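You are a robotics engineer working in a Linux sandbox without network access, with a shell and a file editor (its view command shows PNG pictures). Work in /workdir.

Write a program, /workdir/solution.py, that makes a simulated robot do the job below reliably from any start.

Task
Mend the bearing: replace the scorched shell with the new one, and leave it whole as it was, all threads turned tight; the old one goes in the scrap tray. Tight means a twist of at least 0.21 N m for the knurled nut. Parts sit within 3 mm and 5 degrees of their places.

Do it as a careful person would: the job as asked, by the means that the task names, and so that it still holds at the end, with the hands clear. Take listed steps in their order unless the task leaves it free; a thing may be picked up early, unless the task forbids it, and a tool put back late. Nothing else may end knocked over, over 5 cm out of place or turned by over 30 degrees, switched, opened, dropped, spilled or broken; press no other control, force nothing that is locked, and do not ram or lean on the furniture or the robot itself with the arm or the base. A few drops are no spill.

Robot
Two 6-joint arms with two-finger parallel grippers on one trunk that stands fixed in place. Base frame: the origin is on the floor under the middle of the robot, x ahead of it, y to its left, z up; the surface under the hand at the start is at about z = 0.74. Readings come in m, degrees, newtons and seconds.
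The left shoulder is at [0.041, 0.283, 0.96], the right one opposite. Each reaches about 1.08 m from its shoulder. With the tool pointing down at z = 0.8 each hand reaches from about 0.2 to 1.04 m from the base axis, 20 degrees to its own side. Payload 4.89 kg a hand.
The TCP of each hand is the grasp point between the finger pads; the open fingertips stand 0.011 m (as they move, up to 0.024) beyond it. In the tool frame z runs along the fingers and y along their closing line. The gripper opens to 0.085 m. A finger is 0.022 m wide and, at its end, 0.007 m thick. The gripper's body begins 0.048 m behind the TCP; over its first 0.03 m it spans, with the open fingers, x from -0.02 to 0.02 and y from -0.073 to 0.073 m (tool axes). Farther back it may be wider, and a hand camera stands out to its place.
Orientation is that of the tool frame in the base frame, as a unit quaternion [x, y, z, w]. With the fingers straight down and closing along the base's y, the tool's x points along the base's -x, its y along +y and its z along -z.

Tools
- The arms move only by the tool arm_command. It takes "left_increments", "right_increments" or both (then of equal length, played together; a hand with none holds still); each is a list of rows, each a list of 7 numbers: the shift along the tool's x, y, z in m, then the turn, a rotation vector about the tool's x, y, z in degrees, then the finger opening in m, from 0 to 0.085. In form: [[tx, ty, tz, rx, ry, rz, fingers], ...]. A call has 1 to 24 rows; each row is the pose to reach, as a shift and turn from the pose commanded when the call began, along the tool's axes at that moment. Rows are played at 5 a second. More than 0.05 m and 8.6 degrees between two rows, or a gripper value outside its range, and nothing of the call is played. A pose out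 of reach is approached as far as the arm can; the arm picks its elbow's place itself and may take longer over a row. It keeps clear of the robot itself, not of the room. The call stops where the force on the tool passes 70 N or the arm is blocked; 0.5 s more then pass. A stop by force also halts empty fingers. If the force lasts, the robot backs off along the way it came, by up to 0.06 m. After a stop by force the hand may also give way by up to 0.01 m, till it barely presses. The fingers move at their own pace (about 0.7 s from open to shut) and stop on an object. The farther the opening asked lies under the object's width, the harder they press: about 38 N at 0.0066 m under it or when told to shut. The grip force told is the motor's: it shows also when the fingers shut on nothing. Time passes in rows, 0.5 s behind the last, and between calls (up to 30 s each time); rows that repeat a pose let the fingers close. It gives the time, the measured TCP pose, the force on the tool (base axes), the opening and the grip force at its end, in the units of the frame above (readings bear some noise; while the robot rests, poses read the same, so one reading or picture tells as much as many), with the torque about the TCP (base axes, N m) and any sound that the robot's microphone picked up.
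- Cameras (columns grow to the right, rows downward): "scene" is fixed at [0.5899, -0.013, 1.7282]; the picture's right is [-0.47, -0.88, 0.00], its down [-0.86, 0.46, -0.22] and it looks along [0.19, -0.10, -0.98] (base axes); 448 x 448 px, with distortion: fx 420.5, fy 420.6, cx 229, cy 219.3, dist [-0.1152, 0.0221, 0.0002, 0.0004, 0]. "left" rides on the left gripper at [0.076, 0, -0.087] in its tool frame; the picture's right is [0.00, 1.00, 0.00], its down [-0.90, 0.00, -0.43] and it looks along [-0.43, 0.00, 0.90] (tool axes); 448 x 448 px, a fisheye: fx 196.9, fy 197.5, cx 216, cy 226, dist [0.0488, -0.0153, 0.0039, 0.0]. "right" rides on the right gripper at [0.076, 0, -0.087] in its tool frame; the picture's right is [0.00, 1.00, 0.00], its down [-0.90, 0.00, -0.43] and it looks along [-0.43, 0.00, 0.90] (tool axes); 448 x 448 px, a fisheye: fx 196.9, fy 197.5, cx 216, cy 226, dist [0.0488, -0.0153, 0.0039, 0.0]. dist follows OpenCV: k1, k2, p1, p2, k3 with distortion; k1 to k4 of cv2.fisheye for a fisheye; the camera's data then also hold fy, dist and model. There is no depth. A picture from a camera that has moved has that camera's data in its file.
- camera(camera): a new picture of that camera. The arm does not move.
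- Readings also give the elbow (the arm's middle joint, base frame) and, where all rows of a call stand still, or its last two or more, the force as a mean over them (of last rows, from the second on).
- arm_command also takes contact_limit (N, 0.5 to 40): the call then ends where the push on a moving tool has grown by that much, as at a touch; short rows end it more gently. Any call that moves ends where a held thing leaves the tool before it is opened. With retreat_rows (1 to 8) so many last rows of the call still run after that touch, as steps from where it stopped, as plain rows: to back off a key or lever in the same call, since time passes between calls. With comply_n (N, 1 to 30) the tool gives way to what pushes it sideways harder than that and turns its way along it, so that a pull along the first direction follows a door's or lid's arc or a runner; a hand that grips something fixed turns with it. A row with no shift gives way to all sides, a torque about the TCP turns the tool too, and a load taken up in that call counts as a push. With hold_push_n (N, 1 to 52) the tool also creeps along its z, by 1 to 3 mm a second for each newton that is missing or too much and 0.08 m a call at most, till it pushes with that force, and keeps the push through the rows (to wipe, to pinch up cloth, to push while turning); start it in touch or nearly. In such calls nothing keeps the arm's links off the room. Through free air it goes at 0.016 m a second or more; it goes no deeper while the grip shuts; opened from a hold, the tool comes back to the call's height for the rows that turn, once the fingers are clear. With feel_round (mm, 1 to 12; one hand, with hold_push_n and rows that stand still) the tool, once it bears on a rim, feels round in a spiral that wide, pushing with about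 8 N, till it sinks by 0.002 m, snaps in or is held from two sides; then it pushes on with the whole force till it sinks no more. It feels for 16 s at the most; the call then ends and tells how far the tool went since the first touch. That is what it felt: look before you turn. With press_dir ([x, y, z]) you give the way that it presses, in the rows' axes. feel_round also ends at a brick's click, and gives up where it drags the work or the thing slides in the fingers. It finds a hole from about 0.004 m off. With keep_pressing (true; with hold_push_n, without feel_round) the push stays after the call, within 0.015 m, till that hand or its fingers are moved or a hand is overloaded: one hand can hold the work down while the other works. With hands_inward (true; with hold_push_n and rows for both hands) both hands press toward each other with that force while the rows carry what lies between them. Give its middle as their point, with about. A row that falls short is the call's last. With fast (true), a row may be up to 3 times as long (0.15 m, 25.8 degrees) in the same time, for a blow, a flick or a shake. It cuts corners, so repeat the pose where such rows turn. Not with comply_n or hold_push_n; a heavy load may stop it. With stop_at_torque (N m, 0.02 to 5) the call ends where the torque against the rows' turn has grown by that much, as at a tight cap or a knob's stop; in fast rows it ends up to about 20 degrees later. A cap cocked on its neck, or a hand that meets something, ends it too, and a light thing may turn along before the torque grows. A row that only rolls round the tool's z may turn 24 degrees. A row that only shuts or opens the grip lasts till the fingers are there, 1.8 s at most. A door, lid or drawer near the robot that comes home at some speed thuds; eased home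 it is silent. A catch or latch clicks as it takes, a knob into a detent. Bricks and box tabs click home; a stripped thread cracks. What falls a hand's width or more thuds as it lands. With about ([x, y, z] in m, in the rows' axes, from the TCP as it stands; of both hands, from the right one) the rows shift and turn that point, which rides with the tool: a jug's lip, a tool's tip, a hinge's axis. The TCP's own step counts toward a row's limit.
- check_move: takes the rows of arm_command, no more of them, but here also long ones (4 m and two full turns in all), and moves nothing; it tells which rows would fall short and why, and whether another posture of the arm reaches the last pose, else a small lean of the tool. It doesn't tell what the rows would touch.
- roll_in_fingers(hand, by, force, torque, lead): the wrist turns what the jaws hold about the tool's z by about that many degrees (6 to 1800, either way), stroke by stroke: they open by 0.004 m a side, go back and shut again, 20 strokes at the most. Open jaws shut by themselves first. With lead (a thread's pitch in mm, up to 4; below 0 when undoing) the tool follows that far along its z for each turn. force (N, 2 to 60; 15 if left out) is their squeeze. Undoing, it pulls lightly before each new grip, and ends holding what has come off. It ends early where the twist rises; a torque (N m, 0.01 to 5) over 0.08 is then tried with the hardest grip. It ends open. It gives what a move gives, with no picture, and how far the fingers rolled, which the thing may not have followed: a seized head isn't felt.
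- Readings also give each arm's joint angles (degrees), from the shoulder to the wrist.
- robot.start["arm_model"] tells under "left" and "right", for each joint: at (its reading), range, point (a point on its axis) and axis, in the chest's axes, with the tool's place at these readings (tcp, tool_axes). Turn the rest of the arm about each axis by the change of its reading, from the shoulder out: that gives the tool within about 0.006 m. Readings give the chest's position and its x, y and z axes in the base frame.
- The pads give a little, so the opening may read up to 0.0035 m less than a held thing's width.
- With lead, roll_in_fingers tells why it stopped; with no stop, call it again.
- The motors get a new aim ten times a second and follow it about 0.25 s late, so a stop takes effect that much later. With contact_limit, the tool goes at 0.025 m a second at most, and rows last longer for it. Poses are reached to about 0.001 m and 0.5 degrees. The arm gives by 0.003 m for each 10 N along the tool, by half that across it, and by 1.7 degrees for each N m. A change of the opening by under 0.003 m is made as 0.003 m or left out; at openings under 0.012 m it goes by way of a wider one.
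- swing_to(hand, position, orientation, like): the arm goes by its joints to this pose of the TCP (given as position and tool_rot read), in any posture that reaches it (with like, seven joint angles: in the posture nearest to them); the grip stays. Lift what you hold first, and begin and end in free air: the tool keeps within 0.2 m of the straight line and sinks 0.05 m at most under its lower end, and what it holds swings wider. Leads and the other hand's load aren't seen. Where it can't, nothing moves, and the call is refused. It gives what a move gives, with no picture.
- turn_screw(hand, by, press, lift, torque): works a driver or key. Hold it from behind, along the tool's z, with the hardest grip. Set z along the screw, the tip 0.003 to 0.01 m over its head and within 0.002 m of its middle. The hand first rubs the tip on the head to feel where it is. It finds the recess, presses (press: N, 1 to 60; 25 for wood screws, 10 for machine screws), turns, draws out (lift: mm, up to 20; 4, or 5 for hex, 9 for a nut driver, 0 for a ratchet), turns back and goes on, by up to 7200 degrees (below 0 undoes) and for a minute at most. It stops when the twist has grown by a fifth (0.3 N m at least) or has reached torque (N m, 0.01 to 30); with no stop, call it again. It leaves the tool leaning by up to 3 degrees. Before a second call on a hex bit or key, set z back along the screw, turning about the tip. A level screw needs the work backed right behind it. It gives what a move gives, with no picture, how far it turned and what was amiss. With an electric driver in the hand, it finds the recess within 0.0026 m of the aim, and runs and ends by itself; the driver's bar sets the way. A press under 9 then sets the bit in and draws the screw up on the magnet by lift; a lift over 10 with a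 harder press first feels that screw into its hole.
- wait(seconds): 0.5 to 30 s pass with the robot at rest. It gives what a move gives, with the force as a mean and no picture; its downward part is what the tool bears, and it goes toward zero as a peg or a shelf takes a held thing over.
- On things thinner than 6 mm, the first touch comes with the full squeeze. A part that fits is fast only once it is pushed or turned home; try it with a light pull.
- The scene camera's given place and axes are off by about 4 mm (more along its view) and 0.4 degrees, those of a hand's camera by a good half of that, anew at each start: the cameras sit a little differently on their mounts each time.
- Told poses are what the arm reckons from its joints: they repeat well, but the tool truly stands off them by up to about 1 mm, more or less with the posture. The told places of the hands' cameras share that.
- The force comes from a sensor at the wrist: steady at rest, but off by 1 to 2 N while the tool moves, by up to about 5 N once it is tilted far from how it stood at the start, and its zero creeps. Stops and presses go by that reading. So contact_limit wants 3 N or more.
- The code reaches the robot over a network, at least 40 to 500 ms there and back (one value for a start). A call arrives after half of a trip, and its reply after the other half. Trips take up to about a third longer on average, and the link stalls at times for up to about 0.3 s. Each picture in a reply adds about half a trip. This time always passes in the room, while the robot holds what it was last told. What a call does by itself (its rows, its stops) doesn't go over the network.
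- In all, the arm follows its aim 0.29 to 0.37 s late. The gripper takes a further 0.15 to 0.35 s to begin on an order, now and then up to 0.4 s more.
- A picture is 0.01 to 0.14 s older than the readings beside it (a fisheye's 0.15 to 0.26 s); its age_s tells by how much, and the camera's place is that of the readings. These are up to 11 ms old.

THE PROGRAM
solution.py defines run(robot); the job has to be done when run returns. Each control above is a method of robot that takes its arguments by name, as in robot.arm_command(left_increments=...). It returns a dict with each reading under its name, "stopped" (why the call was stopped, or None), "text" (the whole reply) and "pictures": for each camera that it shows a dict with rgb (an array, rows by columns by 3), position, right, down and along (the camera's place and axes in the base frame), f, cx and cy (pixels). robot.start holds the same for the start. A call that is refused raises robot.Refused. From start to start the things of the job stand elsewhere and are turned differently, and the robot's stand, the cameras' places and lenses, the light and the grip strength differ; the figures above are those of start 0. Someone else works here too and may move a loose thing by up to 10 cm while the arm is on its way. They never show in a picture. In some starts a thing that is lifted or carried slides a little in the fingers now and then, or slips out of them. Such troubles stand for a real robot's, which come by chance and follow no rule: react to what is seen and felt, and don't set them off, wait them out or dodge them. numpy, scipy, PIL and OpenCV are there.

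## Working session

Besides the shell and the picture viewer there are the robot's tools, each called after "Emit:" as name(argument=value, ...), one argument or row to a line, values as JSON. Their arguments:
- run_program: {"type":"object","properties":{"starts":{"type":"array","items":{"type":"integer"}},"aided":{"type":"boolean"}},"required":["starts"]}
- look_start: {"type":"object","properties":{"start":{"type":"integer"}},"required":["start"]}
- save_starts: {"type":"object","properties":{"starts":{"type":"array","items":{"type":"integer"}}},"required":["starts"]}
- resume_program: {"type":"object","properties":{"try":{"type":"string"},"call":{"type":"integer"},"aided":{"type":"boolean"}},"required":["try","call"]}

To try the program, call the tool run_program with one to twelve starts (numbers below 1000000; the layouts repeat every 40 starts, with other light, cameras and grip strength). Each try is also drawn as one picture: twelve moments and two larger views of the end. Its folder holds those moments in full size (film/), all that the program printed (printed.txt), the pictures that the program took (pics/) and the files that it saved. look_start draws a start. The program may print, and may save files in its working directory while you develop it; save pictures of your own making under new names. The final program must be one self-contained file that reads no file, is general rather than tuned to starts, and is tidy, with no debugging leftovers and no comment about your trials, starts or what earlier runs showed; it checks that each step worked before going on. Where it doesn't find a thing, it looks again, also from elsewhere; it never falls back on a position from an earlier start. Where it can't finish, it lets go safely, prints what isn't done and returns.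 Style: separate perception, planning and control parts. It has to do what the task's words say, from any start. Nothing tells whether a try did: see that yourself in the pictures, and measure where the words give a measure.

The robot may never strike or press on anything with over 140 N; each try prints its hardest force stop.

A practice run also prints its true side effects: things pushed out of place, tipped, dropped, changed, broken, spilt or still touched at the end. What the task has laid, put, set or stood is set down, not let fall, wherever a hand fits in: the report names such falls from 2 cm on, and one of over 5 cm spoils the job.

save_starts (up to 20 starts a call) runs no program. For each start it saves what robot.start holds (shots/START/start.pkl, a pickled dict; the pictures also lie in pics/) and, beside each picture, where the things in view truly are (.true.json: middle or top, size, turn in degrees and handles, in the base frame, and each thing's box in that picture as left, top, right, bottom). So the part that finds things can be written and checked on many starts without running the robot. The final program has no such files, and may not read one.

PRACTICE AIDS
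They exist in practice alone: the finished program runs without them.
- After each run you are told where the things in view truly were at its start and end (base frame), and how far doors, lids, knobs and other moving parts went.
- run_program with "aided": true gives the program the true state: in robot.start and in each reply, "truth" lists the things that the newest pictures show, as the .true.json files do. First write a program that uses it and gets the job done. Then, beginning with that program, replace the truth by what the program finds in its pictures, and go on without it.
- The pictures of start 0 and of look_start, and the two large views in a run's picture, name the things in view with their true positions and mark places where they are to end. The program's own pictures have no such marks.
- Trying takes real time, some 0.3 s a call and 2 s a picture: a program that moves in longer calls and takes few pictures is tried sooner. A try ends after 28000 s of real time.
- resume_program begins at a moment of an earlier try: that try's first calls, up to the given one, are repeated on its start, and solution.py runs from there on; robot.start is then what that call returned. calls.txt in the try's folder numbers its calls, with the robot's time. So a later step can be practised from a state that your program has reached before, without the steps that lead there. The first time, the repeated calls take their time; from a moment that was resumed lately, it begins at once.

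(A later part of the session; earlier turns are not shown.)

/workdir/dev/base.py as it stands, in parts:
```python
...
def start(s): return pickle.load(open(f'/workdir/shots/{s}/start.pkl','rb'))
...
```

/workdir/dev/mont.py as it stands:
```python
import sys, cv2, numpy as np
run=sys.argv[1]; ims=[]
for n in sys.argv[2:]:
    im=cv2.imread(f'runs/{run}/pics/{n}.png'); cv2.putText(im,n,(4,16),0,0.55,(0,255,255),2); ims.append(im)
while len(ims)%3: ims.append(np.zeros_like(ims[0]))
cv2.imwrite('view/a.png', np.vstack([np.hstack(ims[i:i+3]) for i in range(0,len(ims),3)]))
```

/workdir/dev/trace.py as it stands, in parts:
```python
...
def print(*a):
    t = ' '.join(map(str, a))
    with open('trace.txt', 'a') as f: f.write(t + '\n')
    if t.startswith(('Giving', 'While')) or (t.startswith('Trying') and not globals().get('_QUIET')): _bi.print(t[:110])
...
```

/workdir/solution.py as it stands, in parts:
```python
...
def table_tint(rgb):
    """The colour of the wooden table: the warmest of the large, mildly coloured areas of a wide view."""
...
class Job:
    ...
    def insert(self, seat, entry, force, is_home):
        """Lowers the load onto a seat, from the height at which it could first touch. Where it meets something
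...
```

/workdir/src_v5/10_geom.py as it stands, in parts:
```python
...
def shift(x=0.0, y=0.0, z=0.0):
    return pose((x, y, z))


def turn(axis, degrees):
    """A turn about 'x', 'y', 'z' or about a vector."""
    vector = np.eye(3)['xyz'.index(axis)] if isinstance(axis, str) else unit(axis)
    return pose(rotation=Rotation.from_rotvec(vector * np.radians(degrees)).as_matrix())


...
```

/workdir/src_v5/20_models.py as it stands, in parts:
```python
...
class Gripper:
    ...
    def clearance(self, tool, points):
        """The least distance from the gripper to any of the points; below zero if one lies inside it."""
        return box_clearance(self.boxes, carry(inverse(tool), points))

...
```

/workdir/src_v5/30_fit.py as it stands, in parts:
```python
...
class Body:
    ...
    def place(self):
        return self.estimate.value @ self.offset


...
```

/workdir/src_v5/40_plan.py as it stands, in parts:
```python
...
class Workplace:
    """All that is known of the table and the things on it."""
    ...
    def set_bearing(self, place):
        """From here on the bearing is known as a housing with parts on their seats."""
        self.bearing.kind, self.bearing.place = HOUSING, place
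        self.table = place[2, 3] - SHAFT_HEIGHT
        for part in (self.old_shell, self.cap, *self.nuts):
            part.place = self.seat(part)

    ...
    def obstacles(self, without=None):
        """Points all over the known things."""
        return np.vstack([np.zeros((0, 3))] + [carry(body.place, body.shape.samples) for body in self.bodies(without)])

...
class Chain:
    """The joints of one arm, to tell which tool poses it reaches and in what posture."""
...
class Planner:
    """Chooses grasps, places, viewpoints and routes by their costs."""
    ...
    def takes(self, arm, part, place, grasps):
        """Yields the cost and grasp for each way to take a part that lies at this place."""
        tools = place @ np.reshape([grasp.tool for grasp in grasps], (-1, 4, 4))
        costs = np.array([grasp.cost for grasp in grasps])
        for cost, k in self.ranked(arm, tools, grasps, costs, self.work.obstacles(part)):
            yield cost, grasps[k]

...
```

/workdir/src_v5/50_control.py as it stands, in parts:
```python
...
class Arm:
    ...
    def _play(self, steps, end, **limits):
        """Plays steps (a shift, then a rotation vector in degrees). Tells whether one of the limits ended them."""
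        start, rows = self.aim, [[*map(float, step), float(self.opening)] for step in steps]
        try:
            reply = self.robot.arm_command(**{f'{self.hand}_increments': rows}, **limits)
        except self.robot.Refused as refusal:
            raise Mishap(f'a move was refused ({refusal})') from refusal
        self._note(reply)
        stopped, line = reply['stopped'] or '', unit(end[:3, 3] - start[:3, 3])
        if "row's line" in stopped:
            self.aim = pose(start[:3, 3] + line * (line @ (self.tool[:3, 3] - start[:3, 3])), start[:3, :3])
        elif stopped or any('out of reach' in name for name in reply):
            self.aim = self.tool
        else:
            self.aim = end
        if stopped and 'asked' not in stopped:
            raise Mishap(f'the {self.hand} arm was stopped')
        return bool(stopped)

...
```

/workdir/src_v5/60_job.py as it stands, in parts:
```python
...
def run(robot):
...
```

```bash
cd /workdir; cat > dev/e2.py <<'E'
import sys, json, glob, pickle, numpy as np, cv2
sys.path.insert(0,'/workdir')
import solution as S
R=[]
for d in sorted(glob.glob('shots/*'), key=lambda d:int(d.split('/')[1])):
    s=int(d.split('/')[1]); st=pickle.load(open(d+'/start.pkl','rb'))
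    for c in ('scene','left','right'):
        im=st['pictures'][c]['rgb']
        t=S.table_tint(im); g=np.exp(t[2]); r=g*np.exp(t[0]); b=g/np.exp(t[1])
        R.append((s,c,r-8,g-8,b-8,(im.max(2)>=254).mean(),t[0],t[1]))
A=np.array([r[2:] for r in R])
print(len(R)); print(np.percentile(A,[0,1,5,50,95,99,100],axis=0).round(2))
for r in R:
    if r[2]>180 or r[2]<105 or r[5]>0.1 or r[6]+r[7]<0.26 or abs(r[6]-r[7])>0.1: print('%d %s %.0f %.0f %.0f sat %.2f  %.2f %.2f'%r)
E
python3 dev/e2.py
```

```text
420
[[ 7.8850e+01  6.1160e+01  4.3990e+01  0.0000e+00 -1.0000e-02  5.0000e-02]
 [ 1.0315e+02  8.6870e+01  6.8130e+01  0.0000e+00  1.1000e-01  1.3000e-01]
 [ 1.1403e+02  9.5560e+01  7.3440e+01  0.0000e+00  1.3000e-01  1.6000e-01]
 [ 1.3903e+02  1.1425e+02  8.9610e+01  0.0000e+00  1.8000e-01  2.2000e-01]
 [ 1.7168e+02  1.4229e+02  1.1193e+02  5.0000e-02  2.3000e-01  2.8000e-01]
 [ 1.8858e+02  1.5731e+02  1.2430e+02  1.5000e-01  2.6000e-01  3.1000e-01]
 [ 2.1827e+02  1.9024e+02  1.5844e+02  5.0000e-01  2.9000e-01  3.2000e-01]]
1 scene 137 120 91 sat 0.02  0.12 0.25
2 left 154 137 121 sat 0.03  0.11 0.11
3 right 165 138 103 sat 0.00  0.17 0.27
16 left 145 117 84 sat 0.00  0.20 0.31
17 left 196 157 120 sat 0.10  0.21 0.26
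32 left 180 146 112 sat 0.01  0.20 0.25
37 scene 154 128 95 sat 0.00  0.17 0.28
37 right 166 138 101 sat 0.00  0.18 0.29
67 right 120 122 107 sat 0.00  -0.01 0.12
85 left 85 79 75 sat 0.50  0.06 0.05
91 right 189 157 120 sat 0.14  0.18 0.26
1002 left 93 74 54 sat 0.05  0.21 0.29
1002 right 180 151 122 sat 0.16  0.17 0.20
1019 scene 218 190 158 sat 0.23  0.13 0.17
1024 scene 131 106 76 sat 0.00  0.20 0.31
1025 scene 89 78 62 sat 0.00  0.12 0.21
1031 right 177 143 108 sat 0.10  0.20 0.27
1033 scene 177 147 119 sat 0.16  0.18 0.20
1039 right 182 154 120 sat 0.06  0.16 0.23
1045 scene 103 91 73 sat 0.00  0.12 0.20
1051 right 215 186 153 sat 0.20  0.14 0.19
1058 right 187 158 125 sat 0.13  0.16 0.22
1063 scene 158 130 95 sat 0.01  0.18 0.29
1063 left 172 143 107 sat 0.01  0.17 0.27
1063 right 174 145 108 sat 0.03  0.17 0.28
1065 left 114 109 99 sat 0.00  0.04 0.09
1066 right 103 87 68 sat 0.00  0.16 0.22
1069 scene 122 111 94 sat 0.03  0.09 0.15
1073 left 183 145 112 sat 0.11  0.22 0.25
1074 right 180 145 110 sat 0.11  0.21 0.26
1077 left 138 118 89 sat 0.00  0.15 0.26
1077 right 196 161 130 sat 0.10  0.18 0.21
1082 left 79 61 44 sat 0.00  0.23 0.29
```

```bash
cd /workdir; cat > dev/mont2.py <<'E'
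import sys, cv2, numpy as np
ims=[]
for n in sys.argv[1:]:
    s,c=n.split(':'); im=cv2.imread(f'shots/{s}/pics/000_{c}.png'); cv2.putText(im,n,(4,20),0,0.7,(0,255,255),2); ims.append(cv2.resize(im,(336,336),interpolation=cv2.INTER_AREA))
while len(ims)%4: ims.append(np.zeros_like(ims[0]))
cv2.imwrite('view/a.png', np.vstack([np.hstack(ims[i:i+4]) for i in range(0,len(ims),4)]))
E
python3 dev/mont2.py 2:left 67:right 85:left 1002:left 1002:right 1019:scene 1025:scene 1051:right 1065:left 1069:scene 1082:left 1077:right 91:right 17:left 1033:scene 1045:scene
```

```text
(no output)
```

View /workdir/view/a.png

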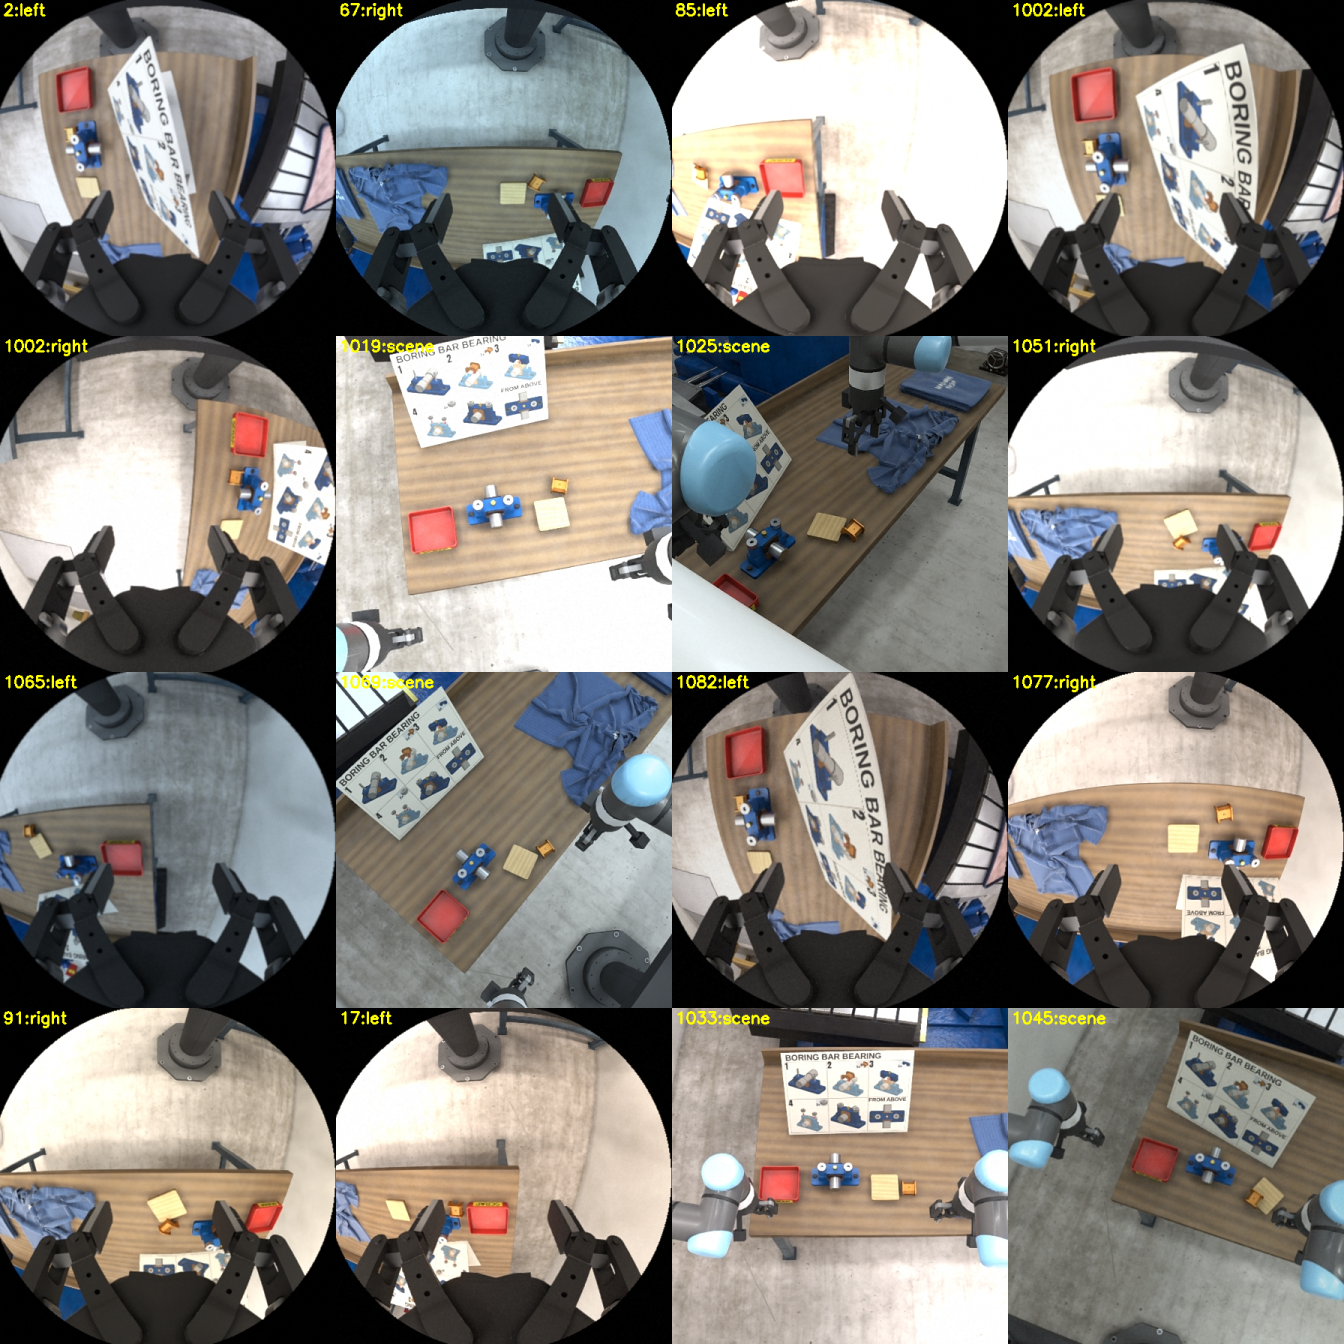

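```bash
cd /workdir; ls -la dev; ls runs | sed 's/_start.*//' | uniq -c; ls runs/*/log.pkl | wc -l; cat dev/r1.py; cat dev/v2.py; cat dev/ed.py
```

```text
total 85268
drwxr-xr-x  2 agent agent     4096 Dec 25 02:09 .
drwxr-xr-x 14 agent agent     4096 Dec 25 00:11 ..
-rw-r--r--  1 agent agent     2983 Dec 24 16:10 arm0.py
-rw-r--r--  1 agent agent      904 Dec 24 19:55 b1.py
-rw-r--r--  1 agent agent      842 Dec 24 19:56 b2.py
-rw-r--r--  1 agent agent     1674 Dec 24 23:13 base.py
-rw-r--r--  1 agent agent     1323 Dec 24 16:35 c1.py
-rw-r--r--  1 agent agent     1260 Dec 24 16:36 c2.py
-rw-r--r--  1 agent agent     1263 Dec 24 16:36 c3.py
-rw-r--r--  1 agent agent     1779 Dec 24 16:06 col.py
-rw-r--r--  1 agent agent     1418 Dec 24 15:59 dims.pkl
-rw-r--r--  1 agent agent     1479 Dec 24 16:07 dims2.pkl
-rw-r--r--  1 agent agent      757 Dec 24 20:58 dr.py
-rw-r--r--  1 agent agent     1561 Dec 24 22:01 drop.py
-rw-r--r--  1 agent agent      561 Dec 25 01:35 e1.py
-rw-r--r--  1 agent agent      725 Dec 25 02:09 e2.py
-rw-r--r--  1 agent agent     2640 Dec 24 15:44 e3.py
-rw-r--r--  1 agent agent     2134 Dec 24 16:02 e4.py
-rw-r--r--  1 agent agent     2805 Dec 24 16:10 e5.py
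-rw-r--r--  1 agent agent     1031 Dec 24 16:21 e6.py
-rw-r--r--  1 agent agent      132 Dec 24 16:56 ed.py
-rw-r--r--  1 agent agent      719 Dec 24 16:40 f1.py
-rw-r--r--  1 agent agent     1405 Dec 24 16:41 f2.py
-rw-r--r--  1 agent agent      747 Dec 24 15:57 g1.py
-rw-r--r--  1 agent agent     4209 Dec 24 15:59 g2.py
-rw-r--r--  1 agent agent      239 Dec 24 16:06 g3.py
-rw-r--r--  1 agent agent     5082 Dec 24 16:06 g4.py
-rw-r--r--  1 agent agent      773 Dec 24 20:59 h1.py
-rw-r--r--  1 agent agent      706 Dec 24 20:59 h2.py
-rw-r--r--  1 agent agent      892 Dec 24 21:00 h3.py
-rw-r--r--  1 agent agent 87059952 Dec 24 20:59 held.pkl
-rw-r--r--  1 agent agent     1638 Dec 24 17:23 m1.py
-rw-r--r--  1 agent agent      448 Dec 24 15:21 m2.py
-rw-r--r--  1 agent agent      506 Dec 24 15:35 m3.py
-rwxr-xr-x  1 agent agent      294 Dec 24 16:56 mk.sh
-rw-r--r--  1 agent agent     2580 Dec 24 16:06 models_param.py
-rw-r--r--  1 agent agent      328 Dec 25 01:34 mont.py
-rw-r--r--  1 agent agent      382 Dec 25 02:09 mont2.py
-rw-r--r--  1 agent agent     1231 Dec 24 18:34 n1.py
-rw-r--r--  1 agent agent     1955 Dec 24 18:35 n2.py
-rw-r--r--  1 agent agent     1352 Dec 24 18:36 n3.py
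-rw-r--r--  1 agent agent     1078 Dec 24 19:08 n4.py
-rw-r--r--  1 agent agent      979 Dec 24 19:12 n5.py
-rw-r--r--  1 agent agent     1205 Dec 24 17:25 p1.py
-rw-r--r--  1 agent agent      656 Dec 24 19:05 p2.py
-rw-r--r--  1 agent agent     1369 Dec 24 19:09 r1.py
-rw-r--r--  1 agent agent      795 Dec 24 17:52 r2.py
-rw-r--r--  1 agent agent       50 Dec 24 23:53 resume.json
-rw-r--r--  1 agent agent     1463 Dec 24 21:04 resume.py
-rwxr-xr-x  1 agent agent      136 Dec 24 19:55 s.sh
-rw-r--r--  1 agent agent      912 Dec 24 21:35 sh1.py
-rw-r--r--  1 agent agent      942 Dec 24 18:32 t1.py
-rw-r--r--  1 agent agent     1643 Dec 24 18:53 t2.py
-rw-r--r--  1 agent agent      870 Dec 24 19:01 t3.py
-rw-r--r--  1 agent agent      757 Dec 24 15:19 tab.py
-rw-r--r--  1 agent agent      611 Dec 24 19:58 th.py
-rw-r--r--  1 agent agent     4980 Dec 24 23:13 trace.py
-rw-r--r--  1 agent agent      395 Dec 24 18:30 v1.py
-rw-r--r--  1 agent agent      387 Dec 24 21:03 v2.py
-rw-r--r--  1 agent agent     2511 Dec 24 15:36 xlib.py
      1 003
      1 004
      2 005
      1 006
      1 007
      1 008
      1 009
      3 010
     12 011
     12 012
     12 013
     10 014
      1 015
      1 016
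      1 017
      1 018
      1 019
      1 020
      1 021
      1 022
     10 023
      1 024
     12 025
76
# replay close looks from logs: python3 dev/r1.py run part view [view...]
exec(open('dev/m1.py').read().split("if __name__")[0])
run,name=sys.argv[1:3]; L=pickle.load(open(f'runs/{run}/log.pkl','rb'))
w=Workplace(); part=[p for p in w.parts if p.name==name][0]
for k,e in enumerate(L[:6]): w.map.add(logview(e),logbodies(e if k else L[1]),e['table'])
sk=Seeker.__new__(Seeker); sk.work=w; views=[]; S=[]; ims=[]
for k in map(int,sys.argv[3:]):
    e=L[k]; w.table=e['table']; w.bearing.kind=HOUSING
    for p in w.parts: p.place=e['places'][p.name]
    v=logview(e); 
    if views and L[kp]['cam']==e['cam']: v.mount=views[-1].mount
    views.append(v); kp=k
    pt=part.middle if not S else carry(S[0].place,part.kind.shape.middle)
    t0=time.time(); S=sk.sightings(part,views,pt,S)
    tn={'cap':'bearing cap','first nut':'knurled nut','second nut':'knurled nut'}.get(name,name)
    print(k,'%.1fs'%(time.time()-t0),[(t['centre'],t['yaw'],t['tilt']) for t in e['truth'] or [] if t['name']==tn and 'centre' in t])
    for s in S: print('   %.2f'%s.score,np.round(carry(s.place,part.kind.shape.middle)*1000,1),'h%.0f l%.0f'%(heading(s.place),lean(s.place)),s.freedom)
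    c=np.clip(v.project(pt[None])[0].astype(int),70,378)
    ims.append(overlay(v,[Body(part.kind.shape,s.place) for s in S[:1]],4,(c[0]-70,c[1]-70,c[0]+70,c[1]+70),str(k)))
grid(ims,min(3,len(ims)))
# pictures from several logs: python3 dev/v2.py run:view ...
exec(open('dev/m1.py').read().split("if __name__")[0])
ims=[]
for a in sys.argv[1:]:
    run,k=a.split(':'); L=pickle.load(open(f'runs/{run}/log.pkl','rb'))
    e=L[int(k)]; v=logview(e); im=overlay(v,[],1,(0,0,448,448),a); ims.append(cv2.resize(im,None,fx=1.3,fy=1.3,interpolation=cv2.INTER_CUBIC))
grid(ims,min(3,len(ims)))
def sub(f,a,b):
    f='/workdir/src/'+f; s=open(f).read(); assert s.count(a)==1,(f,a,s.count(a)); open(f,'w').write(s.replace(a,b))
```

```bash
cd /workdir; cat dev/m1.py dev/base.py dev/t2.py dev/drop.py dev/h2.py; python3 - <<'E'
import cv2, numpy as np
for n,pts in (('009_left',dict(tab1=(120,80),tab2=(300,230),tab3=(200,40),tab4=(60,150),board=(95,250),shelltop=(75,215),shellside=(92,205),shellside2=(72,200),nut=(170,240),tray=(340,90),cap=(230,185),oiler=(210,202),leaf=(230,270),floor=(420,170),finger=(120,340))),
              ('088_left',dict(tab1=(150,160),tab2=(400,200),tab3=(300,250),board=(335,135),shelltop=(333,185),shellside=(318,190),shellfl=(335,205),nut=(225,258),shaft=(150,210),scorch=(165,232)))):
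    im=cv2.GaussianBlur(cv2.imread(f'runs/025_start85/pics/{n}.png')[...,::-1].astype(np.float32),(0,0),1)
    print(n,{k:im[y,x].round().astype(int).tolist() for k,(x,y) in pts.items()})
E
```

```text
exec(open('dev/base.py').read())
KINDS={'bearing':HOUSING,'scrap tray':TRAY,'parts board':BOARD,'scorched shell':OLD_SHELL,'new shell':NEW_SHELL,'cap':CAP,'first nut':NUT,'second nut':NUT}
def logview(e,of_load=False):
    bl=[]
    if e['cam']!='scene':
        tool,w,load=e['arms'][e['cam']]; bl=[Body(Gripper(w),tool)]
        if load and not of_load: bl.append(Body(KINDS[load[0]].shape,tool@inverse(load[1])))
    m=Estimate(e['mount'][0]); m.spread=e['mount'][1]
    v=View(e['pic'],e['tint'],m,bl); v.rgb=np.asarray(e['pic']['rgb']); return v
def logbodies(e,without=None):
    K=dict(KINDS)
    if e['places']['cap'] is None and e['places']['first nut'] is None and e['places']['second nut'] is None: K['bearing']=BEARING
    return [Body(K[n].shape,p) for n,p in e['places'].items() if p is not None and n!=without]
def mapim(m,bodies):
    im=np.zeros(m.evidence.shape+(3,),np.uint8)
    im[m.evidence>0]=(0,90,0); im[m.inland>0]+=np.uint8((60,0,0)); im[...,2]=np.clip(m.clutter/0.28*255,0,255)
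    im=cv2.resize(im,None,fx=2,fy=2,interpolation=0)
    px=lambda p:(int((p[1]+0.9)/0.0025),int(p[0]/0.0025))
    for b in bodies:
        for p in carry(b.place,b.shape.hull): cv2.circle(im,px(p),1,(255,255,255))
    return im[100:,100:620][::-1,::-1].copy()
if __name__=='__main__' and len(sys.argv)>1 and sys.argv[0].endswith('m1.py'):
    ims=[]
    for run in sys.argv[1:]:
        L=pickle.load(open(f'runs/{run}/log.pkl','rb')); m=TableMap()
        for k,e in enumerate(L):
            b=logbodies(e if k else L[1]); m.add(logview(e),b,e['table'])
            if k in (0,6,len(L)-1): ims.append(mapim(m,b))
    grid(ims,3)
import pickle, sys, json, os, glob, time
for f in sorted(glob.glob('/workdir/src/*.py')): exec(compile(open(f).read(),f,'exec'))
def toolpose(st,h): return pose(st[h+'_position'],Rotation.from_quat(st[h+'_tool_rot']).as_matrix())
def overlay(v,bodies,sc=4,box=(100,100,340,340),text=''):
    x0,y0,x1,y1=box
    im=cv2.resize(v.rgb[y0:y1,x0:x1,::-1].copy(),None,fx=sc,fy=sc,interpolation=cv2.INTER_CUBIC)
    for b in bodies:
        i=v.visible_edges(b,bodies); q=v.project(carry(b.place,b.shape.edges[i,:3]))
        for u,w in q: cv2.circle(im,(int((u-x0+.5)*sc*8-4),int((w-y0+.5)*sc*8-4)),int(2+1.5*sc),(0,255,0),-1,cv2.LINE_AA,3)
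    cv2.putText(im,text,(4,14),0,0.45,(0,255,255),1)
    return im
def grid(ims,cols,name='view/a.png'):
    ims=list(ims)
    while len(ims)%cols: ims.append(np.zeros_like(ims[0]))
    cv2.imwrite(name,np.vstack([np.hstack(ims[i:i+cols]) for i in range(0,len(ims),cols)]))
def fmt(T): m=motion_of(T); return 'p[%.2f %.2f %.2f] r[%.2f %.2f %.2f]'%(*(m[:3]*1000),*np.degrees(m[3:]))
def start(s): return pickle.load(open(f'/workdir/shots/{s}/start.pkl','rb'))
def truth(s):
    out={}
    for c in ('scene','left','right'):
        for t in json.load(open(f'/workdir/shots/{s}/pics/000_{c}.true.json'))['things']:
            if 'centre' in t: out.setdefault(t['name'],t)
    return out

def mkview(pic,tint=None,mount=None,st=None,h=None):
    bl=[Body(Gripper(st[h+'_width']),toolpose(st,h))] if h in('left','right') else []
    v=View(pic,table_tint(pic['rgb']) if tint is None else tint,mount or Estimate(np.eye(4)),bl); v.rgb=np.asarray(pic['rgb']); return v
def heading(frame): return np.degrees(np.arctan2(frame[1, 0], frame[0, 0]))
# uprighting plans from all rests, offline, in a logged workplace
exec(open('dev/m1.py').read().split("if __name__")[0])
run=sys.argv[1]; s=int(run.split('start')[1]); L=pickle.load(open(f'runs/{run}/log.pkl','rb')); st=start(s%40)
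w=Workplace(); pl=Planner(w)
for k,e in enumerate(L[:7]): w.map.add(logview(e),logbodies(e if k else L[1]),e['table'])
e=L[6]; w.table=e['table']; w.bearing.kind=HOUSING
for p in w.parts: p.place=e['places'][p.name]
class A:
    def __init__(s,h): s.hand=h; s.chain=Chain(st,h); s.roll=0
arms=[A('left'),A('right')]
def f(T): return '[%.0f %.0f %.1f] h%.0f l%.0f'%(*(T[:3,3]*1000),heading(T),lean(T))
rng=np.random.default_rng(1)
for part in (w.nuts[0],w.cap,w.new_shell):
    keep=part.place; print(part.name,len(part.kind.grasps))
    for r,rest in enumerate(part.kind.rests[1:]):
      for rep in range(2):
        part.place=shift(*(w.bearing.place[:2,3]+(-0.11,rng.uniform(-.1,.1))),w.table)@turn('z',rng.uniform(0,360))@rest
        out='  rest l%.0f:'%lean(rest); t0=time.time()
        for step in range(4):
            for n,(a,goals) in enumerate(x for ch in zip(*(pl.steps_to_upright(part,a,arms[0]) for a in arms)) for x in zip(arms,ch)):
                t=pl.transfer(a,part,part.kind.grasps,goals)
                if t: break
            if not t: out+=' NONE'; break
            out+=' | %s tier%d c%.1f w%.0f tilt %.0f->%.0f l%.0f'%(a.hand[0],n//2,t.grasp.cost,t.grasp.width*1000,lean(part.place@t.grasp.tool@DOWN),lean(t.place@t.grasp.tool@DOWN),lean(t.place))
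            part.place=t.place
            if lean(t.place)<1: break
        print(out,'%.1fs'%(time.time()-t0))
    part.place=keep

# ---- development harness: lets parts fall ----
import random as _rd
_QUIET = True
_COUNT = {}; _RNG = _rd.Random()
def _want(arm, p):
    return arm.load and _COUNT.get((arm.load.part.name, len(_DONE)), 0) < 1 and _RNG.random() < p
def _drop(arm):
    load, op = arm.load, arm.opening
    _COUNT[(load.part.name, len(_DONE))] = 1
    print('DROP', load.part.name, _f(arm.load_place))
    arm.load = None; arm.grip(op + 0.016); arm.grip(op); arm.load = load; arm.settle()
_DONE = []
_oldpersist = Job.persist
def _persist(self, *a):
    r = _oldpersist(self, *a); _DONE.append(1); return r
Job.persist = _persist
def _lift(self, arm, part, grasp):
    arm.load, part.place, part.set_down = Load(part, grasp), None, False
    height = max(self.planner.clear_height(arm.aim, arm.aim, arm.solid), arm.aim[2, 3] + 5 * MM)
    if _want(arm, 0.4):
        arm.move(shift(_RNG.gauss(0, .0007), _RNG.gauss(0, .0007)) @ at_height(arm.aim, height - _RNG.uniform(0, 0.3) * (height - arm.aim[2, 3])), stride=10 * MM); _drop(arm)
    arm.move(at_height(arm.aim, height), stride=10 * MM)
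Hands.lift = _lift
def _follow(self, arm, target, opening):
    *route, end = self.planner.route(arm.aim, target, arm.solid)
    for waypoint in route + [end]:
        if gap(waypoint[:3, 3], arm.aim[:3, 3]) > 0.03 and _want(arm, 0.5):
            arm.move(pose(_RNG.uniform(0.1, 0.9) * (waypoint[:3, 3] - arm.aim[:3, 3])) @ arm.aim, stride=20 * MM); _drop(arm)
        arm.move(waypoint, opening if waypoint is end else None, 20 * MM if arm.load else 40 * MM)
Hands._follow = _follow
exec(open('dev/m1.py').read())
H=pickle.load(open('dev/held.pkl','rb'))
ims=[]
for run,k,e,l,nx in H:
    if run=='014_start27' and k in (33,36):
        tool,w,(name,g)=e['arms'][e['cam']]; kind=KINDS[name]; v=logview(e,True)
        known=logbodies(e); place=tool@inverse(g); pads=tool@shift(z=15*MM)
        a=refine(kind,place,[v],known,((1.5,.3,.7),(.3,.5,.5)),FINE_REACHES,pads)
        b=fit_held(kind,tool,place,v,known)
        c=v.project(carry(place,kind.shape.middle)[None])[0].astype(int); box=(c[0]-50,c[1]-50,c[0]+50,c[1]+50)
        ims+=[overlay(v,[],5,box),overlay(v,[Body(kind.shape,a.place)],5,box,'%.2f'%a.score),overlay(v,[Body(kind.shape,b.place)],5,box,'%.2f'%b.score)]
grid(ims,3)
009_left {'tab1': [255, 255, 223], 'tab2': [250, 205, 165], 'tab3': [255, 254, 205], 'tab4': [254, 255, 220], 'board': [254, 254, 254], 'shelltop': [255, 255, 254], 'shellside': [203, 141, 87], 'shellside2': [255, 252, 190], 'nut': [255, 255, 255], 'tray': [254, 147, 127], 'cap': [74, 153, 248], 'oiler': [255, 255, 147], 'leaf': [253, 252, 243], 'floor': [255, 255, 255], 'finger': [87, 80, 72]}
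088_left {'tab1': [215, 177, 143], 'tab2': [255, 255, 217], 'tab3': [255, 246, 193], 'board': [255, 255, 255], 'shelltop': [255, 255, 202], 'shellside': [246, 180, 87], 'shellfl': [255, 253, 153], 'nut': [188, 177, 167], 'shaft': [255, 255, 255], 'scorch': [224, 222, 221]}
```

```bash
cd /workdir; for s in 82 87 89; do ls runs/025_start$s/pics | grep png | sed 's/.png//' | sort -n | tr '\n' ' '; echo; done; python3 dev/mont.py 025_start81 010_left 160_left 167_left 171_left 175_right 193_left; sed -n 130,178p runs/025_start81/calls.txt | tr '\n' ';' | sed 's/arm_command/A/g'
```

```text
000_left 000_right 000_scene 006_scene 010_right 014_right 018_right 021_right 025_right 145_right 166_right 173_right 177_right 180_right 190_right 205_right 216_right 223_right 227_right 236_right 245_right 248_right 259_right 262_right 273_right 326_right 337_right 398_right 401_right 
000_left 000_right 000_scene 006_scene 010_left 014_left 018_left 021_left 025_left 158_left 166_left 170_left 174_right 178_right 196_left 207_left 215_left 218_left 228_left 237_left 240_left 251_left 254_left 265_left 315_left 327_left 391_left 394_left 
000_left 000_right 000_scene 006_scene 010_left 014_left 018_left 021_left 025_left 158_left 166_left 169_left 173_left 177_left 182_right 199_left 212_left 223_left 231_left 234_left 243_left 246_left 262_left 272_left 281_left 284_left 296_left 348_left 360_left 417_left 420_left 
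130 327.4 s wait;131 327.8 s camera;132 335.2 s A;133 336.6 s wait;134 337.0 s camera;135 341.5 s A;136 345.4 s A;137 346.8 s wait;138 347.2 s camera;139 358.3 s A;140 363.4 s A;141 366.4 s A;142 369.2 s A;143 371.0 s A;144 373.7 s A;145 375.2 s A;146 378.4 s A;147 380.1 s A;148 384.6 s A;149 386.4 s A;150 388.0 s A;151 389.6 s A;152 391.1 s A;153 392.5 s wait;154 392.9 s camera;155 402.2 s A;156 403.7 s A;157 406.6 s A;158 409.1 s A;159 411.7 s A;160 413.1 s A;161 415.1 s A;162 416.6 s wait;163 417.0 s camera;164 425.6 s A;165 427.7 s A;166 430.6 s A;167 433.1 s A;168 435.8 s A;169 437.1 s A;170 438.6 s A;171 443.3 s A;172 445.1 s A;173 446.8 s A;174 448.3 s A;175 449.8 s A;176 451.2 s wait;177 451.7 s camera;178 461.2 s A;
```

View /workdir/view/a.png

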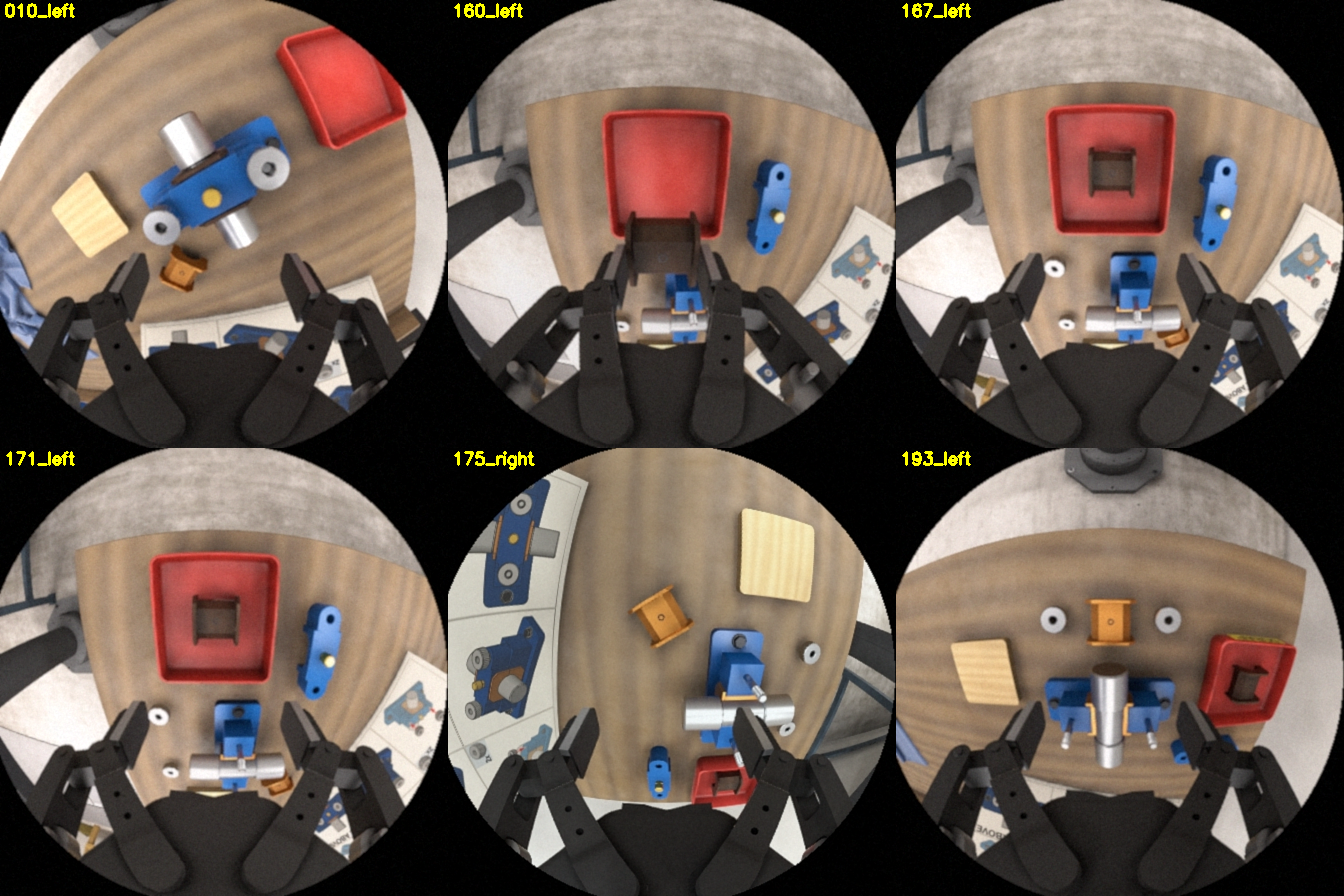

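```bash
cd /workdir; cat > dev/mont.py <<'E'
import sys, cv2, numpy as np
ims=[]; run=None
for n in sys.argv[1:]:
    if 'start' in n: run=n; continue
    im=cv2.imread(f'runs/{run}/pics/{n}.png'); cv2.putText(im,run[-3:]+' '+n,(4,16),0,0.55,(0,255,255),2); ims.append(im)
while len(ims)%3: ims.append(np.zeros_like(ims[0]))
cv2.imwrite('view/a.png', np.vstack([np.hstack(ims[i:i+3]) for i in range(0,len(ims),3)]))
E
python3 dev/mont.py 025_start82 248_right 259_right 262_right 025_start87 240_left 251_left 254_left 025_start89 234_left 243_left 246_left
cat > dev/q1.py <<'E'
exec(open('dev/m1.py').read().split("if __name__")[0])
st=start(81); w=Workplace(); pl=Planner(w)
w.set_bearing(shift(0.81,-0.01,0.786)@turn('z',-90))
class A:
    def __init__(s,h): s.hand=h; s.chain=Chain(st,h); s.roll=0
a=A('left'); p=w.new_shell; p.place=shift(0.705,-0.009,0.74)@turn('z',-90)
for g in p.kind.seating: print('clearance mm', g.gripper.clearance(p.place@g.tool,w.obstacles(p))*1000)
print(list(pl.takes(a,p,p.place,p.kind.seating)))
E
python3 dev/q1.py
```

```text
clearance mm -9.799000000000037
clearance mm -9.799000000000037
[]
```

View /workdir/view/a.png

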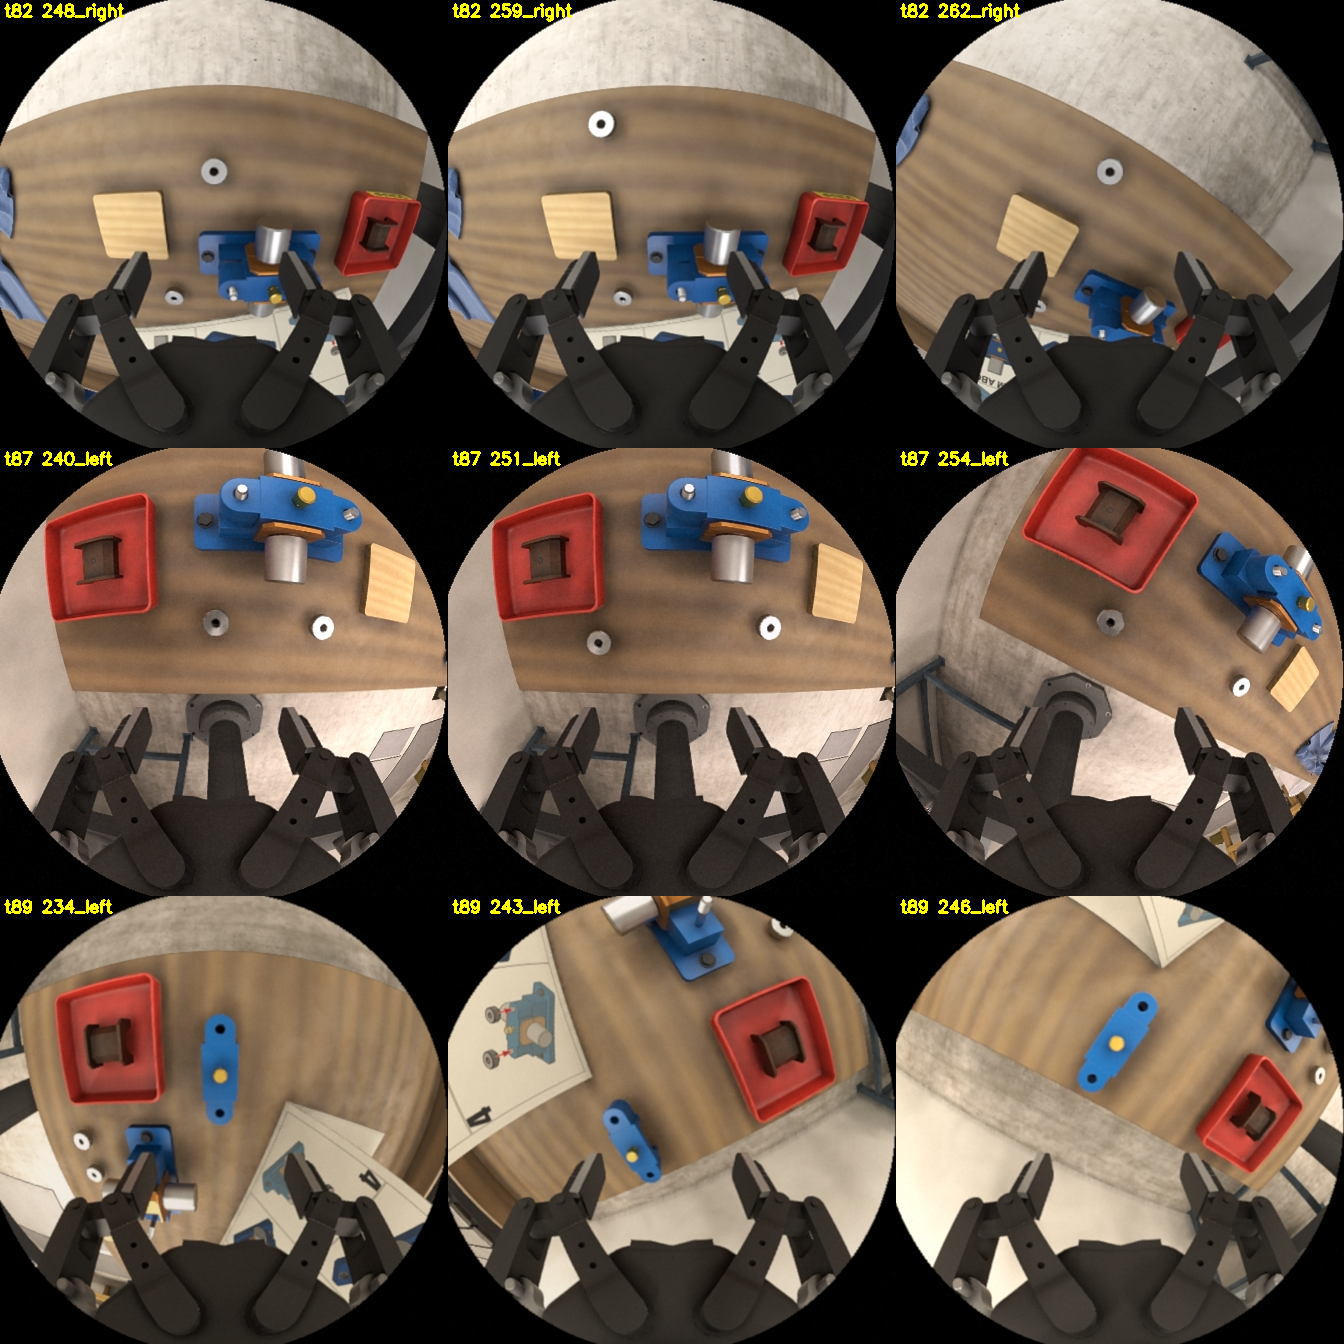

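```bash
cd /workdir; cat > dev/e7.py <<'E'
import sys, json, glob, pickle, numpy as np, cv2
sys.path.insert(0,'/workdir')
import solution as S
R=[]
for d in sorted(glob.glob('shots/*'), key=lambda d:int(d.split('/')[1])):
    s=int(d.split('/')[1]); st=pickle.load(open(d+'/start.pkl','rb'))
    for c in ('left','right'):
        im=np.asarray(st['pictures'][c]['rgb'],np.float32); g=im.mean(2)
        sm=cv2.GaussianBlur(g,(0,0),0.6); gr=np.hypot(cv2.Sobel(sm,-1,1,0),cv2.Sobel(sm,-1,0,1))/8
        s2=cv2.GaussianBlur(g,(0,0),3); g2=np.hypot(cv2.Sobel(s2,-1,1,0),cv2.Sobel(s2,-1,0,1))/8
        yy,xx=np.indices(g.shape); ins=np.hypot(xx-216,yy-226)<190
        sharp=np.percentile(gr[ins],99.5)/np.percentile(g2[ins],99.5)
        flat=(g2<0.5)&ins&(g>60)&(g<240); noise=1.48*np.median(np.abs(g-cv2.GaussianBlur(g,(0,0),1.5))[flat])
        t=S.table_tint(im); R.append((s,c,sharp,noise,np.exp(t[2])-8,t[0]+t[1],t[0]-t[1]))
A=np.array([r[2:] for r in R]); np.set_printoptions(suppress=True)
print(np.percentile(A,[0,1,5,50,95,99,100],axis=0).round(2))
for name,k,sg in (('blur',0,1),('noise',1,-1),('dark',2,1),('bright',2,-1),('cold',3,1),('warm',3,-1),('green',4,1),('magenta',4,-1)):
    print(name,['%d%s %.2f'%(R[i][0],R[i][1][0],A[i,k]) for i in np.argsort(sg*A[:,k])[:7]])
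E
python3 dev/e7.py
```

```text
[[  2.06   0.69  61.16   0.11  -0.13]
 [  2.16   1.05  85.22   0.21  -0.1 ]
 [  2.25   1.14  96.22   0.31  -0.09]
 [  2.58   1.87 117.09   0.41  -0.04]
 [  2.98   2.56 144.6    0.51  -0.  ]
 [  3.13   2.79 157.62   0.55   0.01]
 [  3.17   2.85 185.84   0.57   0.02]]
blur ['9l 2.06', '1029r 2.08', '1040l 2.09', '1011l 2.18', '8r 2.18', '1057l 2.19', '12r 2.19']
noise ['1088r 2.85', '5r 2.84', '1082r 2.80', '1085r 2.79', '1074r 2.74', '1071r 2.73', '6r 2.73']
dark ['1082l 61.16', '1002l 74.46', '85l 79.18', '1066r 86.83', '67l 88.76', '18l 90.52', '1067l 91.69']
bright ['1051r 185.84', '1077r 161.44', '1058r 158.37', '17l 157.43', '91r 156.79', '29l 155.35', '1039r 153.62']
cold ['67r 0.11', '85l 0.11', '1065l 0.13', '2l 0.22', '1070r 0.27', '18l 0.27', '18r 0.27']
warm ['15r 0.57', '38r 0.57', '1l 0.56', '1037l 0.55', '35r 0.55', '27r 0.54', '8l 0.53']
green ['67r -0.13', '37r -0.11', '1077l -0.11', '16l -0.10', '1063r -0.10', '3r -0.10', '1063l -0.10']
magenta ['1068l 0.02', '1056r 0.01', '1082r 0.01', '85l 0.01', '31r 0.01', '1053r 0.01', '1084l 0.01']
```

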